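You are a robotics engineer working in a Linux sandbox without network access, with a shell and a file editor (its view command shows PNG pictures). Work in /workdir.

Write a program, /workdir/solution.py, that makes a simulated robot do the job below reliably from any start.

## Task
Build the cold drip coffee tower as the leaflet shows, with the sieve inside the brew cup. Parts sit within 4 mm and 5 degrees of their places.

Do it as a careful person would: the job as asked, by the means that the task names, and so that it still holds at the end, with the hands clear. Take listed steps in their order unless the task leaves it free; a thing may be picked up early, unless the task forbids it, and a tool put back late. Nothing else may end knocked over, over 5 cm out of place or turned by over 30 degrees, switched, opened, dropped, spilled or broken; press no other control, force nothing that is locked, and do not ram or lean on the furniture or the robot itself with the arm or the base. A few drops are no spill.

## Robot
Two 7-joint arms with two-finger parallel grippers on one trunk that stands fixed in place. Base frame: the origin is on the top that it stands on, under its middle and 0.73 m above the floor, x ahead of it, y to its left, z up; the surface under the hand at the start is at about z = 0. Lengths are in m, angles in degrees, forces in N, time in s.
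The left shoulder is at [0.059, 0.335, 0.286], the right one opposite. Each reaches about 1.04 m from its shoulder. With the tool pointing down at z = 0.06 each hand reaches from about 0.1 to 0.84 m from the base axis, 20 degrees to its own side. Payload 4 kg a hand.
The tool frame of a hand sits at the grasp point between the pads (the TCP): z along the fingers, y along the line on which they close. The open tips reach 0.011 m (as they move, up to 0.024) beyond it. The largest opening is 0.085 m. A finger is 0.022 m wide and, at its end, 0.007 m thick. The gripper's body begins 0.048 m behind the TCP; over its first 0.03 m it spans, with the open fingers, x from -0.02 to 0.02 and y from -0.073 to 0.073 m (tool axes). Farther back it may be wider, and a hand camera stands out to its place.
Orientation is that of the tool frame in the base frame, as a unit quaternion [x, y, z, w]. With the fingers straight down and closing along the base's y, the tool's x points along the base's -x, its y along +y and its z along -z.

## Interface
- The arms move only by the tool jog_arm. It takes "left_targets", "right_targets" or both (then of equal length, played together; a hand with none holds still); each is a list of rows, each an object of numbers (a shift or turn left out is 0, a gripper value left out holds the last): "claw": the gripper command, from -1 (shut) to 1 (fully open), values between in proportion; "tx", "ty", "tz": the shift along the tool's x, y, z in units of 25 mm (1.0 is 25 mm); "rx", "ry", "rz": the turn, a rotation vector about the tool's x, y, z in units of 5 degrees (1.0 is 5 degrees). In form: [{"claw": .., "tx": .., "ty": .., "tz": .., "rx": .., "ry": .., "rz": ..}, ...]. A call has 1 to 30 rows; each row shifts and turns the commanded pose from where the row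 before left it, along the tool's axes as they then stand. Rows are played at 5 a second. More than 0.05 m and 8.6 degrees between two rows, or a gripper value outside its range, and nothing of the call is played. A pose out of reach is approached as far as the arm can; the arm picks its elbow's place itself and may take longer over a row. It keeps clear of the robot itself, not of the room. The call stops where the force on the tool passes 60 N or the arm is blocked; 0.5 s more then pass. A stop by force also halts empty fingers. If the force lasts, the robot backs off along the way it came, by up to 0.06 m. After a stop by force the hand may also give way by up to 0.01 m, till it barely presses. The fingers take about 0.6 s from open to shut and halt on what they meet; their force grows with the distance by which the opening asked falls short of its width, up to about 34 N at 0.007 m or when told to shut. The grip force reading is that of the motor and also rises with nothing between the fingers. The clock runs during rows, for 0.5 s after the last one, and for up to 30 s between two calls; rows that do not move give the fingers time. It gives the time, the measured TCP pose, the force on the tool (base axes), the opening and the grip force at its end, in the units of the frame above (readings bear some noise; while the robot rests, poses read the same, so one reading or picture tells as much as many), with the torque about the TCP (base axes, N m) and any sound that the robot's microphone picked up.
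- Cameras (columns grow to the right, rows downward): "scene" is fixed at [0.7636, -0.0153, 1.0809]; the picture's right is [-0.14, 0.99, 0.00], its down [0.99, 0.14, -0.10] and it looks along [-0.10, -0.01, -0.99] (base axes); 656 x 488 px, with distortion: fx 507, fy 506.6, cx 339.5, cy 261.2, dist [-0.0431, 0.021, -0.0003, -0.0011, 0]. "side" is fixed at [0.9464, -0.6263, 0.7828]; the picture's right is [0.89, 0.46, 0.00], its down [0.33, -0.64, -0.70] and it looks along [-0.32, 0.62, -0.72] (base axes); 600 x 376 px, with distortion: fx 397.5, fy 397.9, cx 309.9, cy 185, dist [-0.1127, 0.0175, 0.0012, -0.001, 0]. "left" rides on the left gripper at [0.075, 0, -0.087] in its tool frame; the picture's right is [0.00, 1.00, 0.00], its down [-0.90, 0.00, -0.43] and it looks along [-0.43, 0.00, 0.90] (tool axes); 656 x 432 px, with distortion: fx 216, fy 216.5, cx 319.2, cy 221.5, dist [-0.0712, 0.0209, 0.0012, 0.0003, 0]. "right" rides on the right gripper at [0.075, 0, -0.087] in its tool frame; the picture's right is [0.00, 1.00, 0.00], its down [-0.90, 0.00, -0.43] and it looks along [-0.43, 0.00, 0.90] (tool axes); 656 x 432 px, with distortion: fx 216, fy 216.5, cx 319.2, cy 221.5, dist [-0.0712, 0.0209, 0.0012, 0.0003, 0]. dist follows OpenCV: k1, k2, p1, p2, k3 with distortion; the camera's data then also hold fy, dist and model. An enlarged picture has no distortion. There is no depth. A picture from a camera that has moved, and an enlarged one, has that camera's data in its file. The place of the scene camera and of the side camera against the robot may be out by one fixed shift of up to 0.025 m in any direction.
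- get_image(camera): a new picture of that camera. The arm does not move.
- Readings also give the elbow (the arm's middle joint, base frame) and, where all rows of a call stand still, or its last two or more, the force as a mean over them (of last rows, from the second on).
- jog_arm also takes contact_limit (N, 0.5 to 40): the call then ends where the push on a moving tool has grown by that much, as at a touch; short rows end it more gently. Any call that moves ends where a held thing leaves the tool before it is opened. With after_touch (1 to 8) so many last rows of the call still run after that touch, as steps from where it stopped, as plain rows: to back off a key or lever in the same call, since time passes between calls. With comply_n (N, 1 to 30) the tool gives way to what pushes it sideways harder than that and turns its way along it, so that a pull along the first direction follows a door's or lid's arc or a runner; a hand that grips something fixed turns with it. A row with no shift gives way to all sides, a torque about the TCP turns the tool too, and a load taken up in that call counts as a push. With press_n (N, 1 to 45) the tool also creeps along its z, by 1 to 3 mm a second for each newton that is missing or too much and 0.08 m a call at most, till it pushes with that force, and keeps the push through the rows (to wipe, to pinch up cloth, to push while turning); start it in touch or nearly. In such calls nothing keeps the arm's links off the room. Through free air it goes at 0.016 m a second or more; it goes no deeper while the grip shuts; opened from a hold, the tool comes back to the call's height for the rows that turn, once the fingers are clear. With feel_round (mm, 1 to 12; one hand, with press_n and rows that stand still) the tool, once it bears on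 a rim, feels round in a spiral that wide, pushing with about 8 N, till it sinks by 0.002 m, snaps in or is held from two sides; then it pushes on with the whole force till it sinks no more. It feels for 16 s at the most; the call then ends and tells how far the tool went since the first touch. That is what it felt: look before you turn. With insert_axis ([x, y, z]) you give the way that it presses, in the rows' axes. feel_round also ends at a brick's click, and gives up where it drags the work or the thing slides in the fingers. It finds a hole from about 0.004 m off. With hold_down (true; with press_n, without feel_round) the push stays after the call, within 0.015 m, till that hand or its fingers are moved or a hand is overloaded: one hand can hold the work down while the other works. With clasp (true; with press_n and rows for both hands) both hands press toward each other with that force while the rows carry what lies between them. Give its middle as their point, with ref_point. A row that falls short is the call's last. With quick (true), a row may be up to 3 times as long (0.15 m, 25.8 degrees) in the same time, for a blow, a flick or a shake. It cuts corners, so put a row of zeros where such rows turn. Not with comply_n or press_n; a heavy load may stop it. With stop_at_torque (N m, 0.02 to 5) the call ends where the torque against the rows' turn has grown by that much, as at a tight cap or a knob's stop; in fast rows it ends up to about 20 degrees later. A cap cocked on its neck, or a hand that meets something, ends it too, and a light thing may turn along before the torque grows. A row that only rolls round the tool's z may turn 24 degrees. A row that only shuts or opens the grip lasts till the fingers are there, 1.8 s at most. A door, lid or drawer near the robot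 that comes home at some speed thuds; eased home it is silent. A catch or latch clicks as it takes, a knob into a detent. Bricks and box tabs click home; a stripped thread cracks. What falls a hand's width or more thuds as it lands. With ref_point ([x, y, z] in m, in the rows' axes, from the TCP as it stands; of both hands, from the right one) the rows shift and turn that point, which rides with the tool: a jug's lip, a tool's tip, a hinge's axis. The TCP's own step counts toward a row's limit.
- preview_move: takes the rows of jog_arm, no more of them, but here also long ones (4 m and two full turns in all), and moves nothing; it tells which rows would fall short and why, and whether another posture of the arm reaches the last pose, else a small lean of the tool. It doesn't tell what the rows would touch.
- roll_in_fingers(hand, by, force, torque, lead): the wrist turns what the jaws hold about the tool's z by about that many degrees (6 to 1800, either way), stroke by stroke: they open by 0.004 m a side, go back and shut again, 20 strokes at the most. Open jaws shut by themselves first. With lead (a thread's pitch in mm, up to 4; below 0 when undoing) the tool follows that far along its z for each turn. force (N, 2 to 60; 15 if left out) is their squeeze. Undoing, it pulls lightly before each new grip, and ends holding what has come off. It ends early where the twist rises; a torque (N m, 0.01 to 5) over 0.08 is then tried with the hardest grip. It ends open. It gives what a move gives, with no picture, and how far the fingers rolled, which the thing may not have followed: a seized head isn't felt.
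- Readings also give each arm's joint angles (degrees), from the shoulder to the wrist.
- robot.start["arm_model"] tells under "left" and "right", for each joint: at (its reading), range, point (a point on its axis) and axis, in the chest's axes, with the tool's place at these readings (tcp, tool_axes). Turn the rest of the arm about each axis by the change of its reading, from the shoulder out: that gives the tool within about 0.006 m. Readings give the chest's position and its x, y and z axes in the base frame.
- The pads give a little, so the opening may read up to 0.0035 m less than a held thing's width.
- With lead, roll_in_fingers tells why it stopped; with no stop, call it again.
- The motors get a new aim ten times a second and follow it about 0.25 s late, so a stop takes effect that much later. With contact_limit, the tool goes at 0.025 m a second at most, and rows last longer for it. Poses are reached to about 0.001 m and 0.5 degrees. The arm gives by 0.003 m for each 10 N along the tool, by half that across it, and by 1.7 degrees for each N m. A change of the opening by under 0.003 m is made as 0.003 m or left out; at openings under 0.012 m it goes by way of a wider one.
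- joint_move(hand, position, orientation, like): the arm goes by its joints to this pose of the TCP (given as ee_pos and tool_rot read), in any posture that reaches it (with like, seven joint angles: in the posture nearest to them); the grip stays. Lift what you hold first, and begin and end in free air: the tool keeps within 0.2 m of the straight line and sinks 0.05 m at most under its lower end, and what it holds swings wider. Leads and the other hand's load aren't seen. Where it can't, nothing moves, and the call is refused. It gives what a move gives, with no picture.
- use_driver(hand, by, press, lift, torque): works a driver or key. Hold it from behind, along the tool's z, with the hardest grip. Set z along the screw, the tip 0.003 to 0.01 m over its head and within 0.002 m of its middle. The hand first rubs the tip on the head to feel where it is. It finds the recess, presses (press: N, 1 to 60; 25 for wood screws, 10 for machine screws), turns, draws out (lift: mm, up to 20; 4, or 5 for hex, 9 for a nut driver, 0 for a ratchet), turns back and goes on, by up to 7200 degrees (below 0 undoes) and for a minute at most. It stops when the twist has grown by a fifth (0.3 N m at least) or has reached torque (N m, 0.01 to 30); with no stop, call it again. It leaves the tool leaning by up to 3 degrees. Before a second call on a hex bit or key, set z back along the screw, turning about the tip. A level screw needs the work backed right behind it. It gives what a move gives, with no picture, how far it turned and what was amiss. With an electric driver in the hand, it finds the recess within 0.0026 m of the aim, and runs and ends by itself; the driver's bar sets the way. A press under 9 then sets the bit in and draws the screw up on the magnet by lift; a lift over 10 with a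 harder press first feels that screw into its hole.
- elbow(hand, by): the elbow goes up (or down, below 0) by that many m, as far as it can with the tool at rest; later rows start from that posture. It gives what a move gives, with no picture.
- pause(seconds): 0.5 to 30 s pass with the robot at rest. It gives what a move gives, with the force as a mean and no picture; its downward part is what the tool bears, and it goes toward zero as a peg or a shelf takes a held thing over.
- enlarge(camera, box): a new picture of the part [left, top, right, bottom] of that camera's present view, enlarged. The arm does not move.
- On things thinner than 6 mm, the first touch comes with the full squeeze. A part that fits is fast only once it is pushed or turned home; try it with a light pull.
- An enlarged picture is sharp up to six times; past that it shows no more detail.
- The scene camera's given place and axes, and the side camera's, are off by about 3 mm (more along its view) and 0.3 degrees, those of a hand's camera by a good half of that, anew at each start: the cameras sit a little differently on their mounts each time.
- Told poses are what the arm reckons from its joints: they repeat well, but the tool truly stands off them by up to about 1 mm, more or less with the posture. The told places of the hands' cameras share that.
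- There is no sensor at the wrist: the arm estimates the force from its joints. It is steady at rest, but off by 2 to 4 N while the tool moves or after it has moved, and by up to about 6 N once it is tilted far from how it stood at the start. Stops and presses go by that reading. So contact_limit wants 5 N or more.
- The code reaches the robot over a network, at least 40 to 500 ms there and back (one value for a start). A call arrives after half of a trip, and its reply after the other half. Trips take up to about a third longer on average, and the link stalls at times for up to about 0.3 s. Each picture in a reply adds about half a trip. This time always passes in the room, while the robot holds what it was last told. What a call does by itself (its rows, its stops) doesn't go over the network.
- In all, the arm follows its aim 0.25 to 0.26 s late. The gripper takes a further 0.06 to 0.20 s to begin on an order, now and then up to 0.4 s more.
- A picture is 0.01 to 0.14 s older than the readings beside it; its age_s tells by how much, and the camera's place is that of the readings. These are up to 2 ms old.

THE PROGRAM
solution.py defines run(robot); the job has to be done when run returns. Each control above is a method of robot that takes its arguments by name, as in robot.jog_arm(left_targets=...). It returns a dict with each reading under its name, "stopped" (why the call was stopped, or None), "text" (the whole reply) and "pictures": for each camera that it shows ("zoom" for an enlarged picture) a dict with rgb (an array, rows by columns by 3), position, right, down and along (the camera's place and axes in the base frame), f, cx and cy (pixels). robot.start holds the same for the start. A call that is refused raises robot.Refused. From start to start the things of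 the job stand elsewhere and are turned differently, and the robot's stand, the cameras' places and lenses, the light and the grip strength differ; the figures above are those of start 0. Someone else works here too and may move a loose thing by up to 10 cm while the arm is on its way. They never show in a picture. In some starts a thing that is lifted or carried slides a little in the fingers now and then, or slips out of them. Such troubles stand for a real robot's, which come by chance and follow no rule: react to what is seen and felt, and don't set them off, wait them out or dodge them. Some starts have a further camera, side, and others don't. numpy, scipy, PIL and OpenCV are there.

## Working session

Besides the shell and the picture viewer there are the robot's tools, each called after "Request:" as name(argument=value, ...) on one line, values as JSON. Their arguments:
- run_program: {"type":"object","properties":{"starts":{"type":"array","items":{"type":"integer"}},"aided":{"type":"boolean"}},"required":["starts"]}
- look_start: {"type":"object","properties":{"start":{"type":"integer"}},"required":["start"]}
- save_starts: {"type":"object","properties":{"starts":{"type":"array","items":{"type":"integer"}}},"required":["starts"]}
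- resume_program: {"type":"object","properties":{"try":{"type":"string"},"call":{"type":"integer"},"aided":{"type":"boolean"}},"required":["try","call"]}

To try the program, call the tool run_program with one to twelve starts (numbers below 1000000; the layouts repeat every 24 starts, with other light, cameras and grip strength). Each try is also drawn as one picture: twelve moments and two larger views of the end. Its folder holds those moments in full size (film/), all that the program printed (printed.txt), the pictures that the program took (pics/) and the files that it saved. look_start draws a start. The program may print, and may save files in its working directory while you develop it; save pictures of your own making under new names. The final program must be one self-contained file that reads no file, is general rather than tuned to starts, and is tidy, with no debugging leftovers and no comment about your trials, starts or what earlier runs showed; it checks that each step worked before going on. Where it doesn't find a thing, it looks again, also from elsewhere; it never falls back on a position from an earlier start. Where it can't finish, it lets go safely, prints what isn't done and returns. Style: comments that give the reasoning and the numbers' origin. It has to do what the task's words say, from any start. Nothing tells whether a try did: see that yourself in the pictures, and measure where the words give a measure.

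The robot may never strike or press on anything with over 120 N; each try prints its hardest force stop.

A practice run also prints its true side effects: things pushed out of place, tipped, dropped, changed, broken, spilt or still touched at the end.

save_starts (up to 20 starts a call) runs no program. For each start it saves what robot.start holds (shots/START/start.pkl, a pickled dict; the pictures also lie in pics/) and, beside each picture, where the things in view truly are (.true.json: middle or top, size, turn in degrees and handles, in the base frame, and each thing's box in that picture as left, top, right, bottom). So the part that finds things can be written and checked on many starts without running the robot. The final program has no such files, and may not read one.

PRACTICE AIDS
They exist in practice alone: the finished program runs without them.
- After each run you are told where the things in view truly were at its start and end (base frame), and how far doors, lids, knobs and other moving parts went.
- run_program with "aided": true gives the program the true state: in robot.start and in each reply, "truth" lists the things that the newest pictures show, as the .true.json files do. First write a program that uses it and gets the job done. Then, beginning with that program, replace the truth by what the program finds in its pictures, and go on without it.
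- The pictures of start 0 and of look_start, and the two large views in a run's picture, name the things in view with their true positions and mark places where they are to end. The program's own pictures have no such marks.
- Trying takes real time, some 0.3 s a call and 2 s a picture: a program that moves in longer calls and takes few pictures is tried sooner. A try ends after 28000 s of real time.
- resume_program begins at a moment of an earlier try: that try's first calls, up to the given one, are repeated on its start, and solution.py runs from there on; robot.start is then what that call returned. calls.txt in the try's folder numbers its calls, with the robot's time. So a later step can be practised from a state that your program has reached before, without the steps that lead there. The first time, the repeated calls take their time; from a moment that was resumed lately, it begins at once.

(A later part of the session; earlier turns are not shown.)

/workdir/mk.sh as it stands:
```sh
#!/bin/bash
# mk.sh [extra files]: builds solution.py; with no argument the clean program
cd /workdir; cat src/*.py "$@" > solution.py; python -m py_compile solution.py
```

Request:
run_program(starts=[203,216,220,222,225,229])

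```text
start 203: the program ran to its end; ended at 1410 s after 808 calls; force stops 0; side effects: none; picture: runs/033_start203/film.png
truly, at the start (base frame, m): long post middle [0.695, -0.175, 0.085], turned 90.0 degrees; short post middle [0.695, 0.325, 0.058], turned 90.0 degrees; long post middle [0.695, -0.235, 0.085], turned 90.0 degrees; short post middle [0.695, 0.385, 0.058], turned 90.0 degrees; long post middle [0.695, -0.295, 0.085], turned 90.0 degrees; short post middle [0.695, 0.445, 0.058], turned 90.0 degrees; wooden ring middle [0.525, -0.245, 0.023], turned 90.0 degrees; wooden ring middle [0.525, 0.395, 0.023], turned 90.0 degrees; small carafe middle [0.484, -0.116, 0.049], turned -99.0 degrees; steel brew cup middle [0.617, -0.114, 0.038], turned 4.0 degrees; coffee sieve middle [0.712, -0.127, 0.03], turned -95.0 degrees; white drip dish middle [0.624, 0.231, 0.019], turned -168.0 degrees; blue water reservoir middle [0.578, 0.182, 0.037], turned -116.0 degrees; reservoir lid middle [0.71, 0.261, 0.018], turned 0.0 degrees; brass valve rod middle [0.704, 0.126, 0.057], turned 90.0 degrees; coffee tower leaflet middle [0.236, -0.038, 0.133], turned 76.0 degrees
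truly, at the end (base frame, m): long post middle [0.58, 0.126, 0.09], turned 120.0 degrees; short post middle [0.58, 0.126, 0.202], turned 75.0 degrees; long post middle [0.579, 0.022, 0.09], turned 82.0 degrees; short post middle [0.579, 0.022, 0.202], turned 23.0 degrees; long post middle [0.489, 0.074, 0.09], turned 128.0 degrees; short post middle [0.489, 0.075, 0.202], turned 60.0 degrees; wooden ring middle [0.549, 0.074, 0.242], turned -150.0 degrees; wooden ring middle [0.549, 0.074, 0.148], turned -30.0 degrees; small carafe middle [0.549, 0.074, 0.069], turned -85.0 degrees; steel brew cup middle [0.55, 0.075, 0.15], turned 27.0 degrees; coffee sieve middle [0.55, 0.076, 0.146], turned -68.0 degrees; white drip dish middle [0.55, 0.076, 0.184], turned 179.0 degrees; blue water reservoir middle [0.548, 0.075, 0.269], turned -98.0 degrees; reservoir lid middle [0.548, 0.075, 0.324], turned -22.0 degrees; brass valve rod middle [0.549, 0.075, 0.302], turned 127.0 degrees
Trouble: the reservoir could not be taken as it lay.
The tower is built.

start 216: the program ran to its end; ended at 1103 s after 758 calls; force stops 0; side effects: none; picture: runs/033_start216/film.png
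truly, at the start (base frame, m): long post middle [0.695, -0.275, 0.085], turned 90.0 degrees; short post middle [0.695, 0.225, 0.058], turned 90.0 degrees; long post middle [0.695, -0.335, 0.085], turned 90.0 degrees; short post middle [0.695, 0.285, 0.058], turned 90.0 degrees; long post middle [0.695, -0.395, 0.085], turned 90.0 degrees; short post middle [0.695, 0.345, 0.058], turned 90.0 degrees; wooden ring middle [0.525, -0.345, 0.023], turned 90.0 degrees; wooden ring middle [0.525, 0.295, 0.023], turned 90.0 degrees; small carafe middle [0.498, -0.217, 0.049], turned 110.0 degrees; steel brew cup middle [0.59, -0.19, 0.038], turned 90.0 degrees; coffee sieve middle [0.675, -0.218, 0.03], turned -175.0 degrees; white drip dish middle [0.616, 0.116, 0.019], turned -119.0 degrees; blue water reservoir middle [0.567, 0.088, 0.041], turned 167.0 degrees; reservoir lid middle [0.719, 0.133, 0.018], turned -106.0 degrees; brass valve rod middle [0.704, 0.026, 0.057], turned 90.0 degrees; coffee tower leaflet middle [0.246, -0.155, 0.133], turned 95.0 degrees
truly, at the end (base frame, m): long post middle [0.58, -0.077, 0.09], turned 136.0 degrees; short post middle [0.579, 0.027, 0.202], turned 68.0 degrees; long post middle [0.579, 0.027, 0.09], turned 151.0 degrees; short post middle [0.58, -0.077, 0.202], turned 106.0 degrees; long post middle [0.49, -0.026, 0.09], turned 120.0 degrees; short post middle [0.49, -0.025, 0.202], turned 53.0 degrees; wooden ring middle [0.549, -0.025, 0.242], turned 90.0 degrees; wooden ring middle [0.55, -0.025, 0.148], turned -30.0 degrees; small carafe middle [0.55, -0.026, 0.069], turned 125.0 degrees; steel brew cup middle [0.549, -0.025, 0.15], turned 105.0 degrees; coffee sieve middle [0.549, -0.025, 0.146], turned -153.0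 degrees; white drip dish middle [0.549, -0.025, 0.184], turned -104.0 degrees; blue water reservoir middle [0.549, -0.024, 0.269], turned -164.0 degrees; reservoir lid middle [0.549, -0.024, 0.324], turned -90.0 degrees; brass valve rod middle [0.55, -0.024, 0.302], turned 105.0 degrees
The tower is built.

start 220: the program ran to its end; ended at 1276 s after 751 calls; force stops 0; side effects: none; picture: runs/033_start220/film.png
truly, at the start (base frame, m): long post middle [0.695, -0.175, 0.085], turned 90.0 degrees; short post middle [0.695, 0.325, 0.058], turned 90.0 degrees; long post middle [0.695, -0.235, 0.085], turned 90.0 degrees; short post middle [0.695, 0.385, 0.058], turned 90.0 degrees; long post middle [0.695, -0.295, 0.085], turned 90.0 degrees; short post middle [0.695, 0.445, 0.058], turned 90.0 degrees; wooden ring middle [0.525, -0.245, 0.023], turned 90.0 degrees; wooden ring middle [0.525, 0.395, 0.023], turned 90.0 degrees; small carafe middle [0.488, -0.105, 0.049], turned 33.0 degrees; steel brew cup middle [0.614, -0.06, 0.038], turned 17.0 degrees; coffee sieve middle [0.695, -0.075, 0.03], turned 90.0 degrees; white drip dish middle [0.59, 0.24, 0.019], turned 90.0 degrees; blue water reservoir middle [0.502, 0.167, 0.047], turned 51.0 degrees; reservoir lid middle [0.701, 0.003, 0.018], turned -173.0 degrees; brass valve rod middle [0.704, 0.126, 0.057], turned 90.0 degrees; tower base middle [0.55, 0.075, 0.021], turned 90.0 degrees
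truly, at the end (base frame, m): long post middle [0.49, 0.075, 0.09], turned 120.0 degrees; short post middle [0.58, 0.023, 0.202], turned 37.0 degrees; long post middle [0.58, 0.127, 0.09], turned 97.0 degrees; short post middle [0.58, 0.127, 0.202], turned 38.0 degrees; long post middle [0.58, 0.023, 0.09], turned 90.0 degrees; short post middle [0.49, 0.075, 0.202], turned 53.0 degrees; wooden ring middle [0.55, 0.075, 0.242], turned -30.0 degrees; wooden ring middle [0.55, 0.075, 0.148], turned -30.0 degrees; small carafe middle [0.55, 0.074, 0.069], turned 55.0 degrees; steel brew cup middle [0.55, 0.075, 0.15], turned -6.0 degrees; coffee sieve middle [0.55, 0.073, 0.146], turned 111.0 degrees; white drip dish middle [0.55, 0.075, 0.184], turned 68.0 degrees; blue water reservoir middle [0.55, 0.075, 0.269], turned 120.0 degrees; reservoir lid middle [0.55, 0.075, 0.324], turned -180.0 degrees; brass valve rod middle [0.55, 0.075, 0.302], turned 120.0 degrees
The tower is built.

start 222: the program ran to its end; ended at 2344 s after 1060 calls; force stops 0; side effects: tower tank is still touched; picture: runs/033_start222/film.png
truly, at the start (base frame, m): long post middle [0.695, -0.275, 0.085], turned 90.0 degrees; short post middle [0.695, 0.225, 0.058], turned 90.0 degrees; long post middle [0.695, -0.335, 0.085], turned 90.0 degrees; short post middle [0.695, 0.285, 0.058], turned 90.0 degrees; long post middle [0.695, -0.395, 0.085], turned 90.0 degrees; short post middle [0.695, 0.345, 0.058], turned 90.0 degrees; wooden ring middle [0.525, -0.345, 0.023], turned 90.0 degrees; wooden ring middle [0.525, 0.295, 0.023], turned 90.0 degrees; small carafe middle [0.478, -0.215, 0.049], turned -158.0 degrees; steel brew cup middle [0.59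, -0.19, 0.038], turned 90.0 degrees; coffee sieve middle [0.702, -0.107, 0.03], turned -82.0 degrees; white drip dish middle [0.585, 0.151, 0.019], turned -155.0 degrees; blue water reservoir middle [0.483, 0.102, 0.06], turned 14.0 degrees; reservoir lid middle [0.683, 0.113, 0.018], turned 1.0 degrees; brass valve rod middle [0.704, 0.026, 0.057], turned 90.0 degrees; tower base middle [0.55, -0.025, 0.021], turned 90.0 degrees
truly, at the end (base frame, m): long post middle [0.587, -0.079, 0.091], turned 79.0 degrees; short post middle [0.645, -0.152, 0.019], turned 39.0 degrees; long post middle [0.49, -0.024, 0.09], turned 124.0 degrees; short post middle [0.703, -0.148, 0.019], turned -102.0 degrees; long post middle [0.577, 0.03, 0.09], turned 158.0 degrees; short post middle [0.565, -0.15, 0.019], turned -155.0 degrees; wooden ring middle [0.559, -0.033, 0.162], turned 95.0 degrees; wooden ring middle [0.597, -0.291, 0.02], turned -146.0 degrees; small carafe middle [0.551, -0.025, 0.069], turned -143.0 degrees; steel brew cup middle [0.56, -0.034, 0.164], turned 111.0 degrees; coffee sieve middle [0.56, -0.035, 0.16], turned -69.0 degrees; white drip dish middle [0.563, -0.041, 0.197], turned -167.0 degrees; blue water reservoir middle [0.436, 0.014, 0.263], turned 32.0 degrees; reservoir lid middle [0.683, 0.113, 0.018], turned 1.0 degrees; brass valve rod middle [0.704, 0.026, 0.057], turned 90.0 degrees; green counter mat middle [0.585, -0.025, 0.019], turned 90.0 degrees
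Trouble: the right arm does not reach [ 0.549 -0.029  0.305].
Trouble: something was heard to fall.
Trouble: something was heard to fall.
Trouble: parts have come off the tower.
Trouble: the right arm has no clear way to [0.49  0.084 0.084].
Trouble: the right arm has no clear way to [0.49  0.084 0.084].
Trouble: the right arm has no clear way to [0.49  0.084 0.084].
Trouble: the right arm does not reach [0.49  0.084 0.264].
Trouble: the left arm has no clear way to [0.42 0.52 0.34].
Trouble: the left arm has no clear way to [0.42 0.52 0.34].
Trouble: the left arm has no clear way to [0.42 0.52 0.34].
Trouble: the right arm does not reach [0.49  0.084 0.264].
Not in place: long post, ring, cup, dish, short post, short post, ring, reservoir, lid, rod.

start 225: the program ran to its end; ended at 1713 s after 810 calls; force stops 0; side effects: none; picture: runs/033_start225/film.png
truly, at the start (base frame, m): long post middle [0.695, -0.275, 0.085], turned 90.0 degrees; short post middle [0.695, 0.225, 0.058], turned 90.0 degrees; long post middle [0.695, -0.335, 0.085], turned 90.0 degrees; short post middle [0.695, 0.285, 0.058], turned 90.0 degrees; long post middle [0.695, -0.395, 0.085], turned 90.0 degrees; short post middle [0.695, 0.345, 0.058], turned 90.0 degrees; wooden ring middle [0.525, -0.345, 0.023], turned 90.0 degrees; wooden ring middle [0.525, 0.295, 0.023], turned 90.0 degrees; small carafe middle [0.493, -0.178, 0.049], turned 178.0 degrees; steel brew cup middle [0.59, -0.19, 0.038], turned 90.0 degrees; coffee sieve middle [0.692, -0.199, 0.03], turned 132.0 degrees; white drip dish middle [0.623, 0.147, 0.019], turned 175.0 degrees; blue water reservoir middle [0.546, 0.122, 0.06], turned 7.0 degrees; reservoir lid middle [0.702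, -0.057, 0.018], turned -141.0 degrees; brass valve rod middle [0.704, 0.026, 0.057], turned 90.0 degrees; coffee tower leaflet middle [0.268, -0.199, 0.133], turned 97.0 degrees
truly, at the end (base frame, m): long post middle [0.58, 0.027, 0.09], turned 112.0 degrees; short post middle [0.49, -0.026, 0.202], turned 68.0 degrees; long post middle [0.58, -0.077, 0.09], turned 85.0 degrees; short post middle [0.579, 0.027, 0.202], turned 98.0 degrees; long post middle [0.49, -0.026, 0.09], turned 128.0 degrees; short post middle [0.579, -0.077, 0.202], turned 83.0 degrees; wooden ring middle [0.55, -0.025, 0.148], turned 90.0 degrees; wooden ring middle [0.549, -0.025, 0.242], turned 91.0 degrees; small carafe middle [0.55, -0.025, 0.069], turned -158.0 degrees; steel brew cup middle [0.55, -0.025, 0.15], turned 105.0 degrees; coffee sieve middle [0.549, -0.025, 0.146], turned 144.0 degrees; white drip dish middle [0.55, -0.025, 0.184], turned 153.0 degrees; blue water reservoir middle [0.55, -0.025, 0.269], turned 44.0 degrees; reservoir lid middle [0.549, -0.025, 0.324], turned 167.0 degrees; brass valve rod middle [0.55, -0.025, 0.302], turned 124.0 degrees; coffee tower leaflet middle [0.268, -0.199, 0.133], turned 97.0 degrees
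Trouble: the cup slipped out of the fingers.
Trouble: the sieve has just been moved.
The tower is built.

start 229: the program ran to its end; ended at 1191 s after 790 calls; force stops 0; side effects: none; picture: runs/033_start229/film.png
truly, at the start (base frame, m): long post middle [0.695, -0.175, 0.085], turned 90.0 degrees; short post middle [0.695, 0.325, 0.058], turned 90.0 degrees; long post middle [0.695, -0.235, 0.085], turned 90.0 degrees; short post middle [0.695, 0.385, 0.058], turned 90.0 degrees; long post middle [0.695, -0.295, 0.085], turned 90.0 degrees; short post middle [0.695, 0.445, 0.058], turned 90.0 degrees; wooden ring middle [0.525, -0.245, 0.023], turned 90.0 degrees; wooden ring middle [0.525, 0.395, 0.023], turned 90.0 degrees; small carafe middle [0.48, -0.09, 0.049], turned 90.0 degrees; steel brew cup middle [0.61, -0.103, 0.038], turned 113.0 degrees; coffee sieve middle [0.696, -0.114, 0.03], turned -75.0 degrees; white drip dish middle [0.595, 0.198, 0.019], turned -91.0 degrees; blue water reservoir middle [0.478, 0.228, 0.061], turned -42.0 degrees; reservoir lid middle [0.733, 0.24, 0.018], turned -95.0 degrees; brass valve rod middle [0.704, 0.126, 0.057], turned 90.0 degrees; tower base middle [0.55, 0.075, 0.021], turned 90.0 degrees
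truly, at the end (base frame, m): long post middle [0.49, 0.075, 0.09], turned -55.0 degrees; short post middle [0.58, 0.023, 0.202], turned 37.0 degrees; long post middle [0.58, 0.023, 0.09], turned 83.0 degrees; short post middle [0.58, 0.127, 0.202], turned 38.0 degrees; long post middle [0.58, 0.127, 0.09], turned 127.0 degrees; short post middle [0.49, 0.075, 0.202], turned 60.0 degrees; wooden ring middle [0.55, 0.075, 0.242], turned -30.0 degrees; wooden ring middle [0.55, 0.075, 0.148], turned -30.0 degrees; small carafe middle [0.55, 0.075, 0.069], turned 104.0 degrees; steel brew cup middle [0.55, 0.075, 0.15], turned 136.0 degrees; coffee sieve middle [0.551, 0.075, 0.146], turned -52.0 degrees; white drip dish middle [0.551, 0.075, 0.184], turned -121.0 degrees; blue water reservoir middle [0.55, 0.075, 0.269], turned -101.0 degrees; reservoir lid middle [0.55, 0.075, 0.324], turned -115.0 degrees; brass valve rod middle [0.55, 0.075, 0.302], turned 128.0 degrees
Trouble: the long post slipped out of the fingers.
Trouble: the long post could not be taken as it lay.
The tower is built.
```

View /workdir/runs/033_start222/film.png

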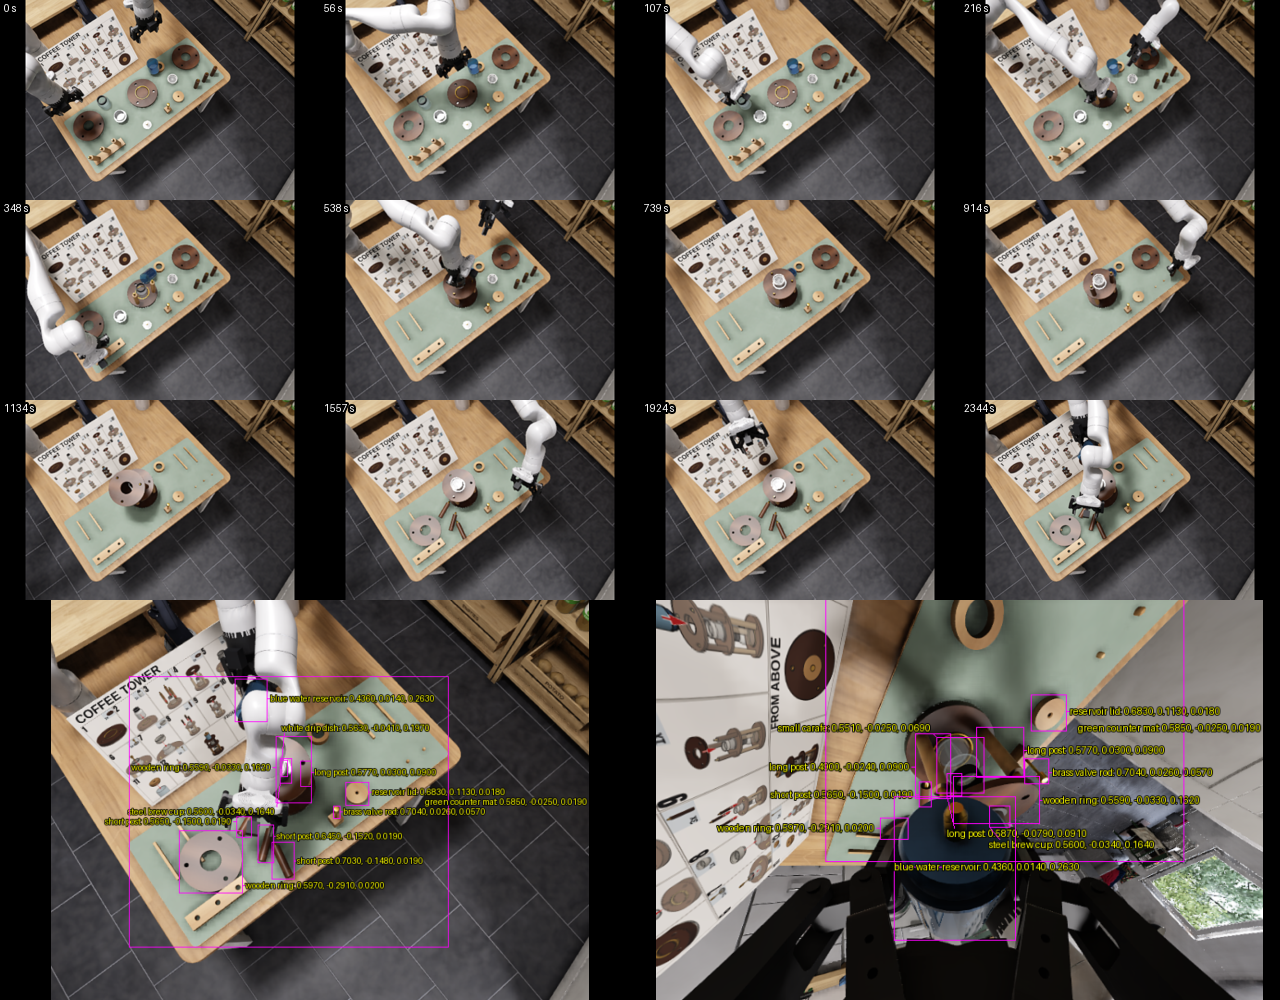

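```bash
cd /workdir; ls runs/033_start222; ls runs/033_start222/pics | wc -l; awk '{print $1,$2,$4}' runs/033_start222/calls.txt | awk '$1>560 && $1<720' | tr '\n' ';' | sed 's/jog_arm/j/g; s/enlarge/E/g' | cut -c1-2500; ./mk.sh dev/hook.py
```

```text
calls.txt
film
film.png
pics
printed.txt
solution.py
870
561 1030.9 E;562 1031.5 E;563 1034.3 j;564 1035.6 j;565 1038.3 j;566 1040.8 j;567 1041.2 E;568 1041.8 E;569 1044.5 elbow;570 1048.6 j;571 1051.9 j;572 1052.3 E;573 1052.9 E;574 1053.5 E;575 1054.0 E;576 1054.6 E;577 1060.0 j;578 1064.9 j;579 1067.4 j;580 1067.8 E;581 1069.3 j;582 1071.4 j;583 1072.7 j;584 1073.1 E;585 1077.5 j;586 1077.9 E;587 1081.5 j;588 1082.8 j;589 1084.0 j;590 1085.3 j;591 1087.3 j;592 1090.0 j;593 1093.8 j;594 1100.7 j;595 1102.7 j;596 1107.8 j;597 1109.3 j;598 1109.7 E;599 1110.3 E;600 1114.4 j;601 1116.5 j;602 1118.7 j;603 1123.5 j;604 1124.9 j;605 1130.3 j;606 1131.8 elbow;607 1132.2 E;608 1132.7 E;609 1133.3 E;610 1133.9 E;611 1134.5 E;612 1140.5 j;613 1142.6 elbow;614 1147.5 j;615 1148.6 j;616 1148.9 E;617 1149.5 E;618 1153.9 j;619 1158.7 j;620 1160.7 j;621 1163.6 j;622 1169.1 j;623 1170.7 elbow;624 1171.9 j;625 1173.6 elbow;626 1174.0 E;627 1174.6 E;628 1175.2 E;629 1175.7 E;630 1176.3 E;631 1180.0 j;632 1181.6 elbow;633 1182.0 E;634 1186.4 j;635 1186.7 E;636 1187.3 E;637 1187.9 E;638 1188.5 E;639 1189.1 E;640 1195.7 j;641 1196.0 E;642 1204.2 j;643 1205.8 elbow;644 1207.9 j;645 1208.3 E;646 1210.6 j;647 1211.0 E;648 1215.3 j;649 1219.0 j;650 1219.4 E;651 1227.0 j;652 1227.3 E;653 1234.3 j;654 1234.7 E;655 1237.0 j;656 1237.4 E;657 1243.6 j;658 1244.0 E;659 1251.5 j;660 1253.8 j;661 1254.2 E;662 1255.7 j;663 1257.8 j;664 1259.3 j;665 1259.7 E;666 1262.9 j;667 1266.4 j;668 1266.8 E;669 1273.9 j;670 1274.3 E;671 1281.8 j;672 1282.2 E;673 1290.9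 j;674 1291.3 E;675 1305.3 j;676 1305.7 E;677 1315.5 j;678 1317.8 j;679 1318.2 E;680 1320.5 j;681 1320.9 E;682 1323.5 j;683 1323.9 E;684 1326.2 j;685 1326.6 E;686 1329.8 j;687 1330.2 E;688 1332.5 j;689 1332.9 E;690 1334.8 j;691 1338.1 j;692 1338.4 E;693 1345.1 j;694 1345.5 E;695 1347.8 j;696 1348.2 E;697 1352.3 j;698 1352.7 E;699 1355.0 j;700 1355.3 E;701 1359.5 j;702 1359.8 E;703 1362.1 j;704 1362.5 E;705 1367.9 j;706 1368.3 E;707 1375.7 j;708 1376.1 E;709 1378.4 j;710 1378.8 E;711 1383.0 j;712 1383.4 E;713 1385.7 j;714 1386.1 E;715 1390.1 j;716 1390.5 E;717 1392.8 j;718 1393.2 E;719 1399.4 j;
```

```bash
cd /workdir; ls; wc -l src/*.py; cat mk.sh; ls runs 2>/dev/null | tail -8
```

```text
__pycache__
bench.py
cal9.pkl
dev
devlib.py
drift.py
e1.py
ed.py
fitm.py
meas1.py
mk.sh
mont.py
old
pics
res.py
runs
shots
showpk.py
sl.py
sm.py
solution.py
src
start0
sum.py
sum2.py
sz.py
t1.py
t10.py
t11.py
t12.py
t13.py
t14.py
t15.py
t16.py
t17.py
t18.py
t19.py
t2.py
t20.py
t21.py
t22.py
t23.py
t24.py
t25.py
t26.py
t27.py
t28.py
t29.py
t3.py
t30.py
t31.py
t32.py
t33.py
t34.py
t35.py
t36.py
t37.py
t38.py
t39.py
t4.py
t40.py
t41.py
t42.py
t43.py
t44.py
t45.py
t46.py
t47.py
t5.py
t6.py
t7.py
t8.py
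t9.py
   132 src/a_head.py
   197 src/b_shapes.py
   406 src/c_vision.py
   226 src/d_arm.py
   230 src/e_table.py
   227 src/f_plan.py
   578 src/g_job.py
  1996 total
#!/bin/bash
# mk.sh [extra files]: builds solution.py; with no argument the clean program
cd /workdir; cat src/*.py "$@" > solution.py; python -m py_compile solution.py
032_start168
032_start172
033_start203
033_start216
033_start220
033_start222
033_start225
033_start229
```

```bash
cd /workdir; cat src/a_head.py src/b_shapes.py
```

```text
"""Builds the cold drip coffee tower, in the order of the leaflet's steps.

Every part is a turned shape of known size, so it is found and measured by laying its edges on those in the pictures.
The scene camera finds the parts and keeps track of them. The hands' cameras, calibrated on the tower's base, measure a
part before it is gripped, and again against the tower while one hand holds it and the other watches from the side.
The joints leave under 1 mm of play, so each part is lined up by sight and lowered slowly, with a stop at a touch.

Stock is taken anew before each step. A part that has been moved, has slipped or has toppled is sought and taken again.
Lengths are in m and angles in radians, except where a docstring or a factor MM or DEG says otherwise.
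"""
import contextlib
import functools
import itertools

import cv2
import numpy as np
from scipy.spatial.transform import Rotation

MM = 0.001
DEG = np.pi / 180
UP = np.array([0.0, 0.0, 1.0])
HANDS = ("left", "right")


class Trouble(Exception):
    """A step did not work."""


class Upset(Trouble):
    """Something has happened that may have harmed the tower."""


class Lost(Trouble):
    """A thing is no longer where it was thought to be."""

    def __init__(self, thing, why):
        super().__init__(f"the {thing.shape.name} {why}")
        self.thing = thing


# ---------------------------------------------------------------- geometry

def norm(v):
    return np.linalg.norm(v, axis=-1)


def dot(a, b):
    return np.sum(a * b, -1)


def unit(v):
    v = np.asarray(v, float)
    return v / np.maximum(norm(v), 1e-12)[..., None]


def turn(vector):
    """The matrix of a rotation vector (radians)."""
    return Rotation.from_rotvec(vector).as_matrix()


def turn_between(a, b):
    """The rotation vector, in the axes of a, that takes orientation a to b."""
    return Rotation.from_matrix(np.swapaxes(a, -1, -2) @ b).as_rotvec()


def angle(a, b):
    return np.arccos(np.clip(dot(unit(a), unit(b)), -1, 1))


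def swing(a, b):
    """The shortest rotation vector that takes direction a to b."""
    return unit(np.cross(a, b)) * angle(a, b)


def frame_on(axis, hint=(0.01, 0.0, 1.0)):
    """A frame with its z along axis and its x as near to hint as it can be: upward, or else ahead."""
    z = unit(axis)
    x = np.asarray(hint, float) - z * (z @ hint)
    x = unit(x if norm(x) > 1e-3 else np.cross(z, (0.3, 0.9, 0.1)))
    return np.stack([x, np.cross(z, x), z], 1)


def around(count, start=0.0):
    """So many unit vectors evenly round the z axis."""
    t = start + np.arange(count) * 2 * np.pi / count
    return np.stack([np.cos(t), np.sin(t), 0 * t], 1)


class Pose:
    """A place p and an orientation R, or a whole stack of them; a * b is b as seen from a's parent."""

    def __init__(self, p, R=np.eye(3)):
        p, R = np.array(p, float), np.array(R, float)
        stack = np.broadcast_shapes(p.shape[:-1], R.shape[:-2])
        self.p, self.R = np.broadcast_to(p, stack + (3,)), np.broadcast_to(R, stack + (3, 3))

    def __mul__(self, other):
        return Pose(self.p + np.einsum("...ij,...j->...i", self.R, other.p), self.R @ other.R)

    def __getitem__(self, index):
        return Pose(self.p[index], self.R[index])

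    @property
    def axis(self):
        return self.R[..., 2]

    def inverse(self):
        return Pose(-self.R.T @ self.p, self.R.T)

    def at(self, local):
        return np.asarray(local) @ np.swapaxes(self.R, -1, -2) + (self.p if self.p.ndim == 1 else self.p[:, None])

    def local(self, points):
        return (np.asarray(points) - self.p) @ self.R

    def shifted(self, by):
        return Pose(self.p + by, self.R)

    def raised_to(self, z):
        return self.shifted(UP * (z - self.p[2]))

    def twisted(self, twist, about):
        """Turned about that point by the rotation vector twist[3:], then shifted by twist[:3]."""
        R = turn(twist[3:])
        return Pose(about + R @ (self.p - about) + twist[:3], R @ self.R)


def spins(count):
    """So many turns evenly round the z axis."""
    return Pose(np.zeros(3), turn(np.outer(np.arange(count) * 2 * np.pi / count, UP)))


# ---------------------------------------------------------------- the parts

class Shape:
    """A turned part. All figures are given in mm, with z = 0 at the part's lower end.

    outline: its (r, z) section, counter-clockwise.
    paint:   (colour, r, z) of spots that tell it from other round things.
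    grips:   (width, z0, z1) of the stretches that the pads may hold.
    faint:   corners of the outline that show no edge to be trusted.
    opaque:  the sections that block the view, where part of it is glass.
    holes:   radius of the three post holes on the pitch circle.
    tip:     (r, z) of the brass that only one end of a long part has.
    lies:    the tilt of its axis in degrees when it lies on its side, which follows from the outline.
    """
    CELL, BORDER = 0.5 * MM, 50 * MM

    def __init__(self, name, outline, paint=(), grips=(), faint=(), opaque=None, holes=None, tip=None, lies=90):
        self.name, self.lies = name, lies
        self.outline = np.array(outline, float) * MM
        self.paint = [(colour, r * MM, z * MM) for colour, r, z in paint]
        self.grips = np.array(grips, float).reshape(-1, 3) * MM
        self.corners = [corner for corner, raw in zip(self.outline, outline) if raw[0] > 0 and raw not in faint]
        self.holes = holes and holes * MM
        self.tip = tip and (tip[0] * MM, tip[1] * MM)
        self.turns = 3 if holes else 48  # how many ways round its axis it may be taken or set
        self.radius, self.height = self.outline.max(0)
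        self.bound = np.hypot(self.radius, self.height / 2)
        self.stands = max(r for r, z in self.outline if z == 0) > 0.08 * self.height  # safely, on the bare mat
        self.sides = list(zip(self.outline, np.roll(self.outline, -1, 0)))
        self.walls = MM * np.array([(a, b) for section in opaque or [outline]
                                    for a, b in zip(section, section[1:] + section[:1]) if a[0] or b[0]], float)
        section = np.zeros((int((self.height + 2 * self.BORDER) / self.CELL),
                            int((self.radius + self.BORDER) / self.CELL)), np.uint8)
        cv2.fillPoly(section, [np.round((self.outline + (0, self.BORDER)) / self.CELL).astype(np.int32)], 1)
        self.gaps = self.CELL * (cv2.distanceTransform(1 - section, cv2.DIST_L2, 5)
                                 - cv2.distanceTransform(section, cv2.DIST_L2, 5))
        self.skin = np.concatenate([r * around(max(6, int(2 * np.pi * r / (8 * MM)))) + UP * z for a, b in self.sides
                                    for r, z in np.linspace(a, b, 1 + int(norm(b - a) / (8 * MM)), endpoint=False)])

    def gap(self, points):
        """The distance of points (part frame) from the part: below 0 inside, and not told beyond BORDER."""
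        rows = np.clip((points[..., 2] + self.BORDER) / self.CELL + 0.5, 0, self.gaps.shape[0] - 1)
        columns = np.minimum(np.hypot(points[..., 0], points[..., 1]) / self.CELL + 0.5, self.gaps.shape[1] - 1)
        return self.gaps[rows.astype(int), columns.astype(int)]

    def blocks(self, points, eye):
        """Which points (part frame) the part hides from the eye."""
        hidden = np.zeros(len(points), bool)
        way = unit(eye - points)
        near = norm(np.cross(UP * self.height / 2 - points, way)) < self.bound
        p, d = points[near].T[..., None], way[near].T[..., None]
        # Each wall lies on the cone dz * r = level + dr * z, which a ray meets at the roots of a quadratic.
        (r0, z0), (dr, dz) = self.walls[:, 0].T, (self.walls[:, 1] - self.walls[:, 0]).T
        level = dz * r0 + dr * (p[2] - z0)
        a = dz ** 2 * (d[0] ** 2 + d[1] ** 2) - (dr * d[2]) ** 2 + 1e-30
        b = dz ** 2 * (p[0] * d[0] + p[1] * d[1]) - dr * d[2] * level
        c = dz ** 2 * (p[0] ** 2 + p[1] ** 2) - level ** 2
        for sign in (-1, 1):
            t = (sign * np.sqrt(np.maximum(b * b - a * c, 0)) - b) / a
            q = p + t * d
            r, z = np.hypot(q[0], q[1]) - r0, q[2] - z0
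            along, across = (r * dr + z * dz) / (dr ** 2 + dz ** 2), (r * dz - z * dr) / np.hypot(dr, dz)
            hidden[near] |= ((t > 0.3 * MM) & (along > 0) & (along < 1) & (np.abs(across) < 0.005 * MM)).any(1)
        return hidden

    def edges(self, eye, spacing):
        """Points and tangents (part frame) along the creases and side outlines, as they lie for that eye."""
        points, tangents = [], []
        circles = [(r, UP * z) for r, z in self.corners]
        if self.holes:
            faces = [z for r, z in self.outline if r == self.radius]
            face = max(faces) if eye[2] > 0 else min(faces)
            circles += [(self.holes, PITCH * way + UP * face) for way in around(3)]
        for r, centre in circles:
            ways = around(int(np.clip(2 * np.pi * r / spacing, 8, 100)))
            points.append(centre + r * ways)
            tangents.append(np.cross(UP, ways))
        distance, bearing = np.hypot(eye[0], eye[1]), np.arctan2(eye[1], eye[0])
        for (r0, z0), (r1, z1) in self.sides:
            if z1 - z0 < 2 * MM:
                continue
            # The outline lies where the wall's normal is square to the line of sight.
            cosine = (r0 + (r1 - r0) / (z1 - z0) * (eye[2] - z0)) / max(distance, 1e-6)
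            if abs(cosine) >= 1:
                continue
            for side in (-1, 1):
                way = around(1, bearing + side * np.arccos(cosine))[0]
                a, b = r0 * way + UP * z0, r1 * way + UP * z1
                count = int(np.clip(norm(np.cross(b - a, unit(eye - a))) / spacing, 1, 40))
                points.append(a + (b - a) * ((np.arange(count) + 0.5) / count)[:, None])
                tangents.append(np.tile(unit(b - a), (count, 1)))
        return np.concatenate(points), np.concatenate(tangents)

    def lying(self, way):
        """Its axis when it lies on its side with its top that way."""
        return unit(way * (1, 1, 0)) * np.sin(self.lies * DEG) + UP * np.cos(self.lies * DEG)

    def resting(self, middle, axis, level):
        """The pose with the middle over that point and the lowest corner on that level."""
        pose = Pose(np.asarray(middle) - unit(axis) * self.height / 2, frame_on(axis))
        lowest = np.min(self.outline[:, 1] * pose.axis[2] - self.outline[:, 0] * np.hypot(*pose.axis[:2]))
        return pose.shifted(UP * (level - lowest - pose.p[2]))


# The sizes were measured on enlarged pictures of the parts.
PITCH = 60 * MM  # radius of the circle on which the three posts stand
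BASE = Shape("base", [(0, 0), (80, 0), (80, 20), (37.2, 20), (37.2, 25), (34.4, 25), (31.4, 22), (31.4, 20), (0, 20)],
             [("dark", 50, 20), ("dark", 72, 20), ("dark", 15, 20)], faint=[(80, 0), (31.4, 22)], holes=6.4)
CARAFE = Shape("carafe", [(0, 0), (27.5, 0), (30, 3), (30, 50.5), (23, 66.5), (23, 82), (19, 82), (19, 66.5), (0, 66.5)],
               [("black", 21, 82)], [(46, 66.5, 82), (60, 3, 50.5)], faint=[(27.5, 0), (30, 3)],
               opaque=[[(19, 66.5), (23, 66.5), (23, 82), (19, 82)]])
LONG_POST = Shape("long post", [(0, 0), (4, 0), (6, 3), (6, 14), (11, 14), (11, 130), (4.9, 130), (4.9, 146),
                                (2.7, 152), (0, 152)],
                  [("light", 11, 40), ("light", 11, 75), ("light", 11, 110), ("light", 9, 130)], [(22, 14, 130)],
                  faint=[(6, 3), (4.9, 146)], tip=(4.9, 148))
# The flat pad in a ring's hole bears on its two edges, which makes the rim 2.3 mm wider to hold.
RING = Shape("ring", [(26.8, 0), (78, 0), (78, 9), (26.8, 9)], [("dark", 36, 9), ("dark", 72, 9)], [(53.5, 0, 9)],
             holes=5.6)
CUP = Shape("cup", [(0, 0), (24.3, 0), (26, 2), (26, 32), (32, 32), (32, 36), (26, 36), (26, 60), (24, 60), (23, 59),
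                    (23, 4.5), (0, 4.5)],
            [("grey", 29, 36), ("grey", 25, 60), ("grey", 12, 4.5)], [(52, 36, 60)], faint=[(24.3, 0), (23, 59)], lies=79)
SIEVE = Shape("sieve", [(0, 0), (21.3, 0), (22, 0.8), (22, 3.6), (20, 4), (3, 4), (3, 31.5), (7, 31.5), (7, 42), (6, 44),
                        (0, 44)],
              [("grey", 19, 4), ("grey", 12, 4), ("brass", 3, 44)], [(14, 31.5, 43)], faint=[(21.3, 0), (7, 42)],
              tip=(7, 39), lies=111)
DISH = Shape("dish", [(0, 0), (22.5, 0), (22.5, 7), (27, 7), (27, 22), (25, 22), (23, 20), (23, 11.6), (0, 11.6)],
             [("grey", 26, 22), ("grey", 4, 11.6), ("grey", 21, 11.6)], [(54, 7, 22)], faint=[(22.5, 0), (23, 20)])
SHORT_POST = Shape("short post", [(0, 15), (5.2, 15), (5.2, 2), (6.7, 0), (11, 0), (11, 85), (4.5, 85), (4.5, 94),
                                  (2.5, 99), (0, 99)],
                   [("dark", 11, 20), ("dark", 11, 45), ("dark", 11, 70), ("dark", 9, 85)], [(22, 0, 85)],
                   faint=[(5.2, 15), (5.2, 2), (4.5, 94)], tip=(4.5, 92))
SPOUT = [(0, 0), (3, 0), (5, 5), (5, 15.4), (22, 15.4), (26, 19.5), (26, 29), (30, 29), (30, 33)]
RESERVOIR = Shape("reservoir", SPOUT + [(30, 104), (27, 104), (27, 33), (0, 33)],
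                  [("blue", 26, 40), ("blue", 26, 70), ("blue", 26, 100), ("blue", 14, 33)], [(60, 33, 104)],
                  faint=[(5, 5), (26, 19.5), (27, 33)], opaque=[SPOUT + [(0, 33)]], tip=(5, 8))
LID = Shape("lid", [(3.5, 0), (24.7, 0), (26.5, 2.5), (26.5, 7), (30, 7), (30, 19), (5.6, 19), (3.5, 16.5)],
            [("light", 11, 19), ("light", 24, 19), ("light", 11, 0), ("light", 21, 0)], [(60, 7, 19)], faint=[(26.5, 2.5)])
ROD = Shape("rod", [(0, 0), (1, 0), (3, 6), (3, 81), (7.8, 81), (7.8, 96), (6.8, 97), (0, 97)],
            [("brass", 4, 97), ("light", 7.8, 89)], [(16, 81, 97), (6, 6, 81)], faint=[(1, 0), (3, 6)],
            tip=(7.8, 90), lies=86.3)
STAND = Shape("stand", [(17, 0), (30, 0), (30, 17), (17, 17)], [("light", 24, 17)])
# What the parts are laid out on counts only as something to keep off, so these sizes are rounded up.
RACK = Shape("rack", [(0, 0), (32, 0), (32, 14.5), (0, 14.5)])
PEG = Shape("peg", [(0, 0), (6, 0), (6, 14), (0, 14)])
BLOCK = Shape("block", [(0, 0), (22, 0), (22, 30), (0, 30)])
BARS = Shape("bars", [(31, 0), (73, 0), (73, 9), (31, 9)])


class Thing:
    """A shape at a pose."""

    def __init__(self, shape, pose):
        self.shape, self.pose = shape, pose

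    @property
    def middle(self):
        return self.pose.at(UP * self.shape.height / 2)

    @property
    def skin(self):
        return self.pose.at(self.shape.skin)

    def box(self, margin):
        """The low and high corners of a box round the thing."""
        axis = self.pose.axis
        half = np.abs(axis) * self.shape.height / 2 + np.sqrt(np.maximum(1 - axis ** 2, 0)) * self.shape.radius + margin
        return self.middle - half, self.middle + half

    def surroundings(self, margin):
        """The thing's outside, pushed out by the margin."""
        skin = self.skin
        return skin + margin * unit(skin - self.middle)

    @property
    def upright(self):
        return angle(self.pose.axis, UP) < 8 * DEG

    def matches(self, other):
        """Whether the other is the same shape at much the same pose."""
        return (other.shape is self.shape and norm(self.middle - other.middle) < 12 * MM
                and angle(self.pose.axis, other.pose.axis) < 25 * DEG)

    def gap(self, points):
        return self.shape.gap(self.pose.local(points))

    def blocks(self, points, eye):
        return self.shape.blocks(self.pose.local(points), self.pose.local(eye))

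    def twisted(self, twist, about):
        return Thing(self.shape, self.pose.twisted(twist, about))

    def reversed(self):
        """The thing end for end, with its longest wall where it is now."""
        a, b = max(self.shape.sides, key=lambda side: side[1][1] - side[0][1])
        return self.twisted(np.r_[0, 0, 0, self.pose.R[:, 0] * np.pi], self.pose.at(UP * (a[1] + b[1]) / 2))
```

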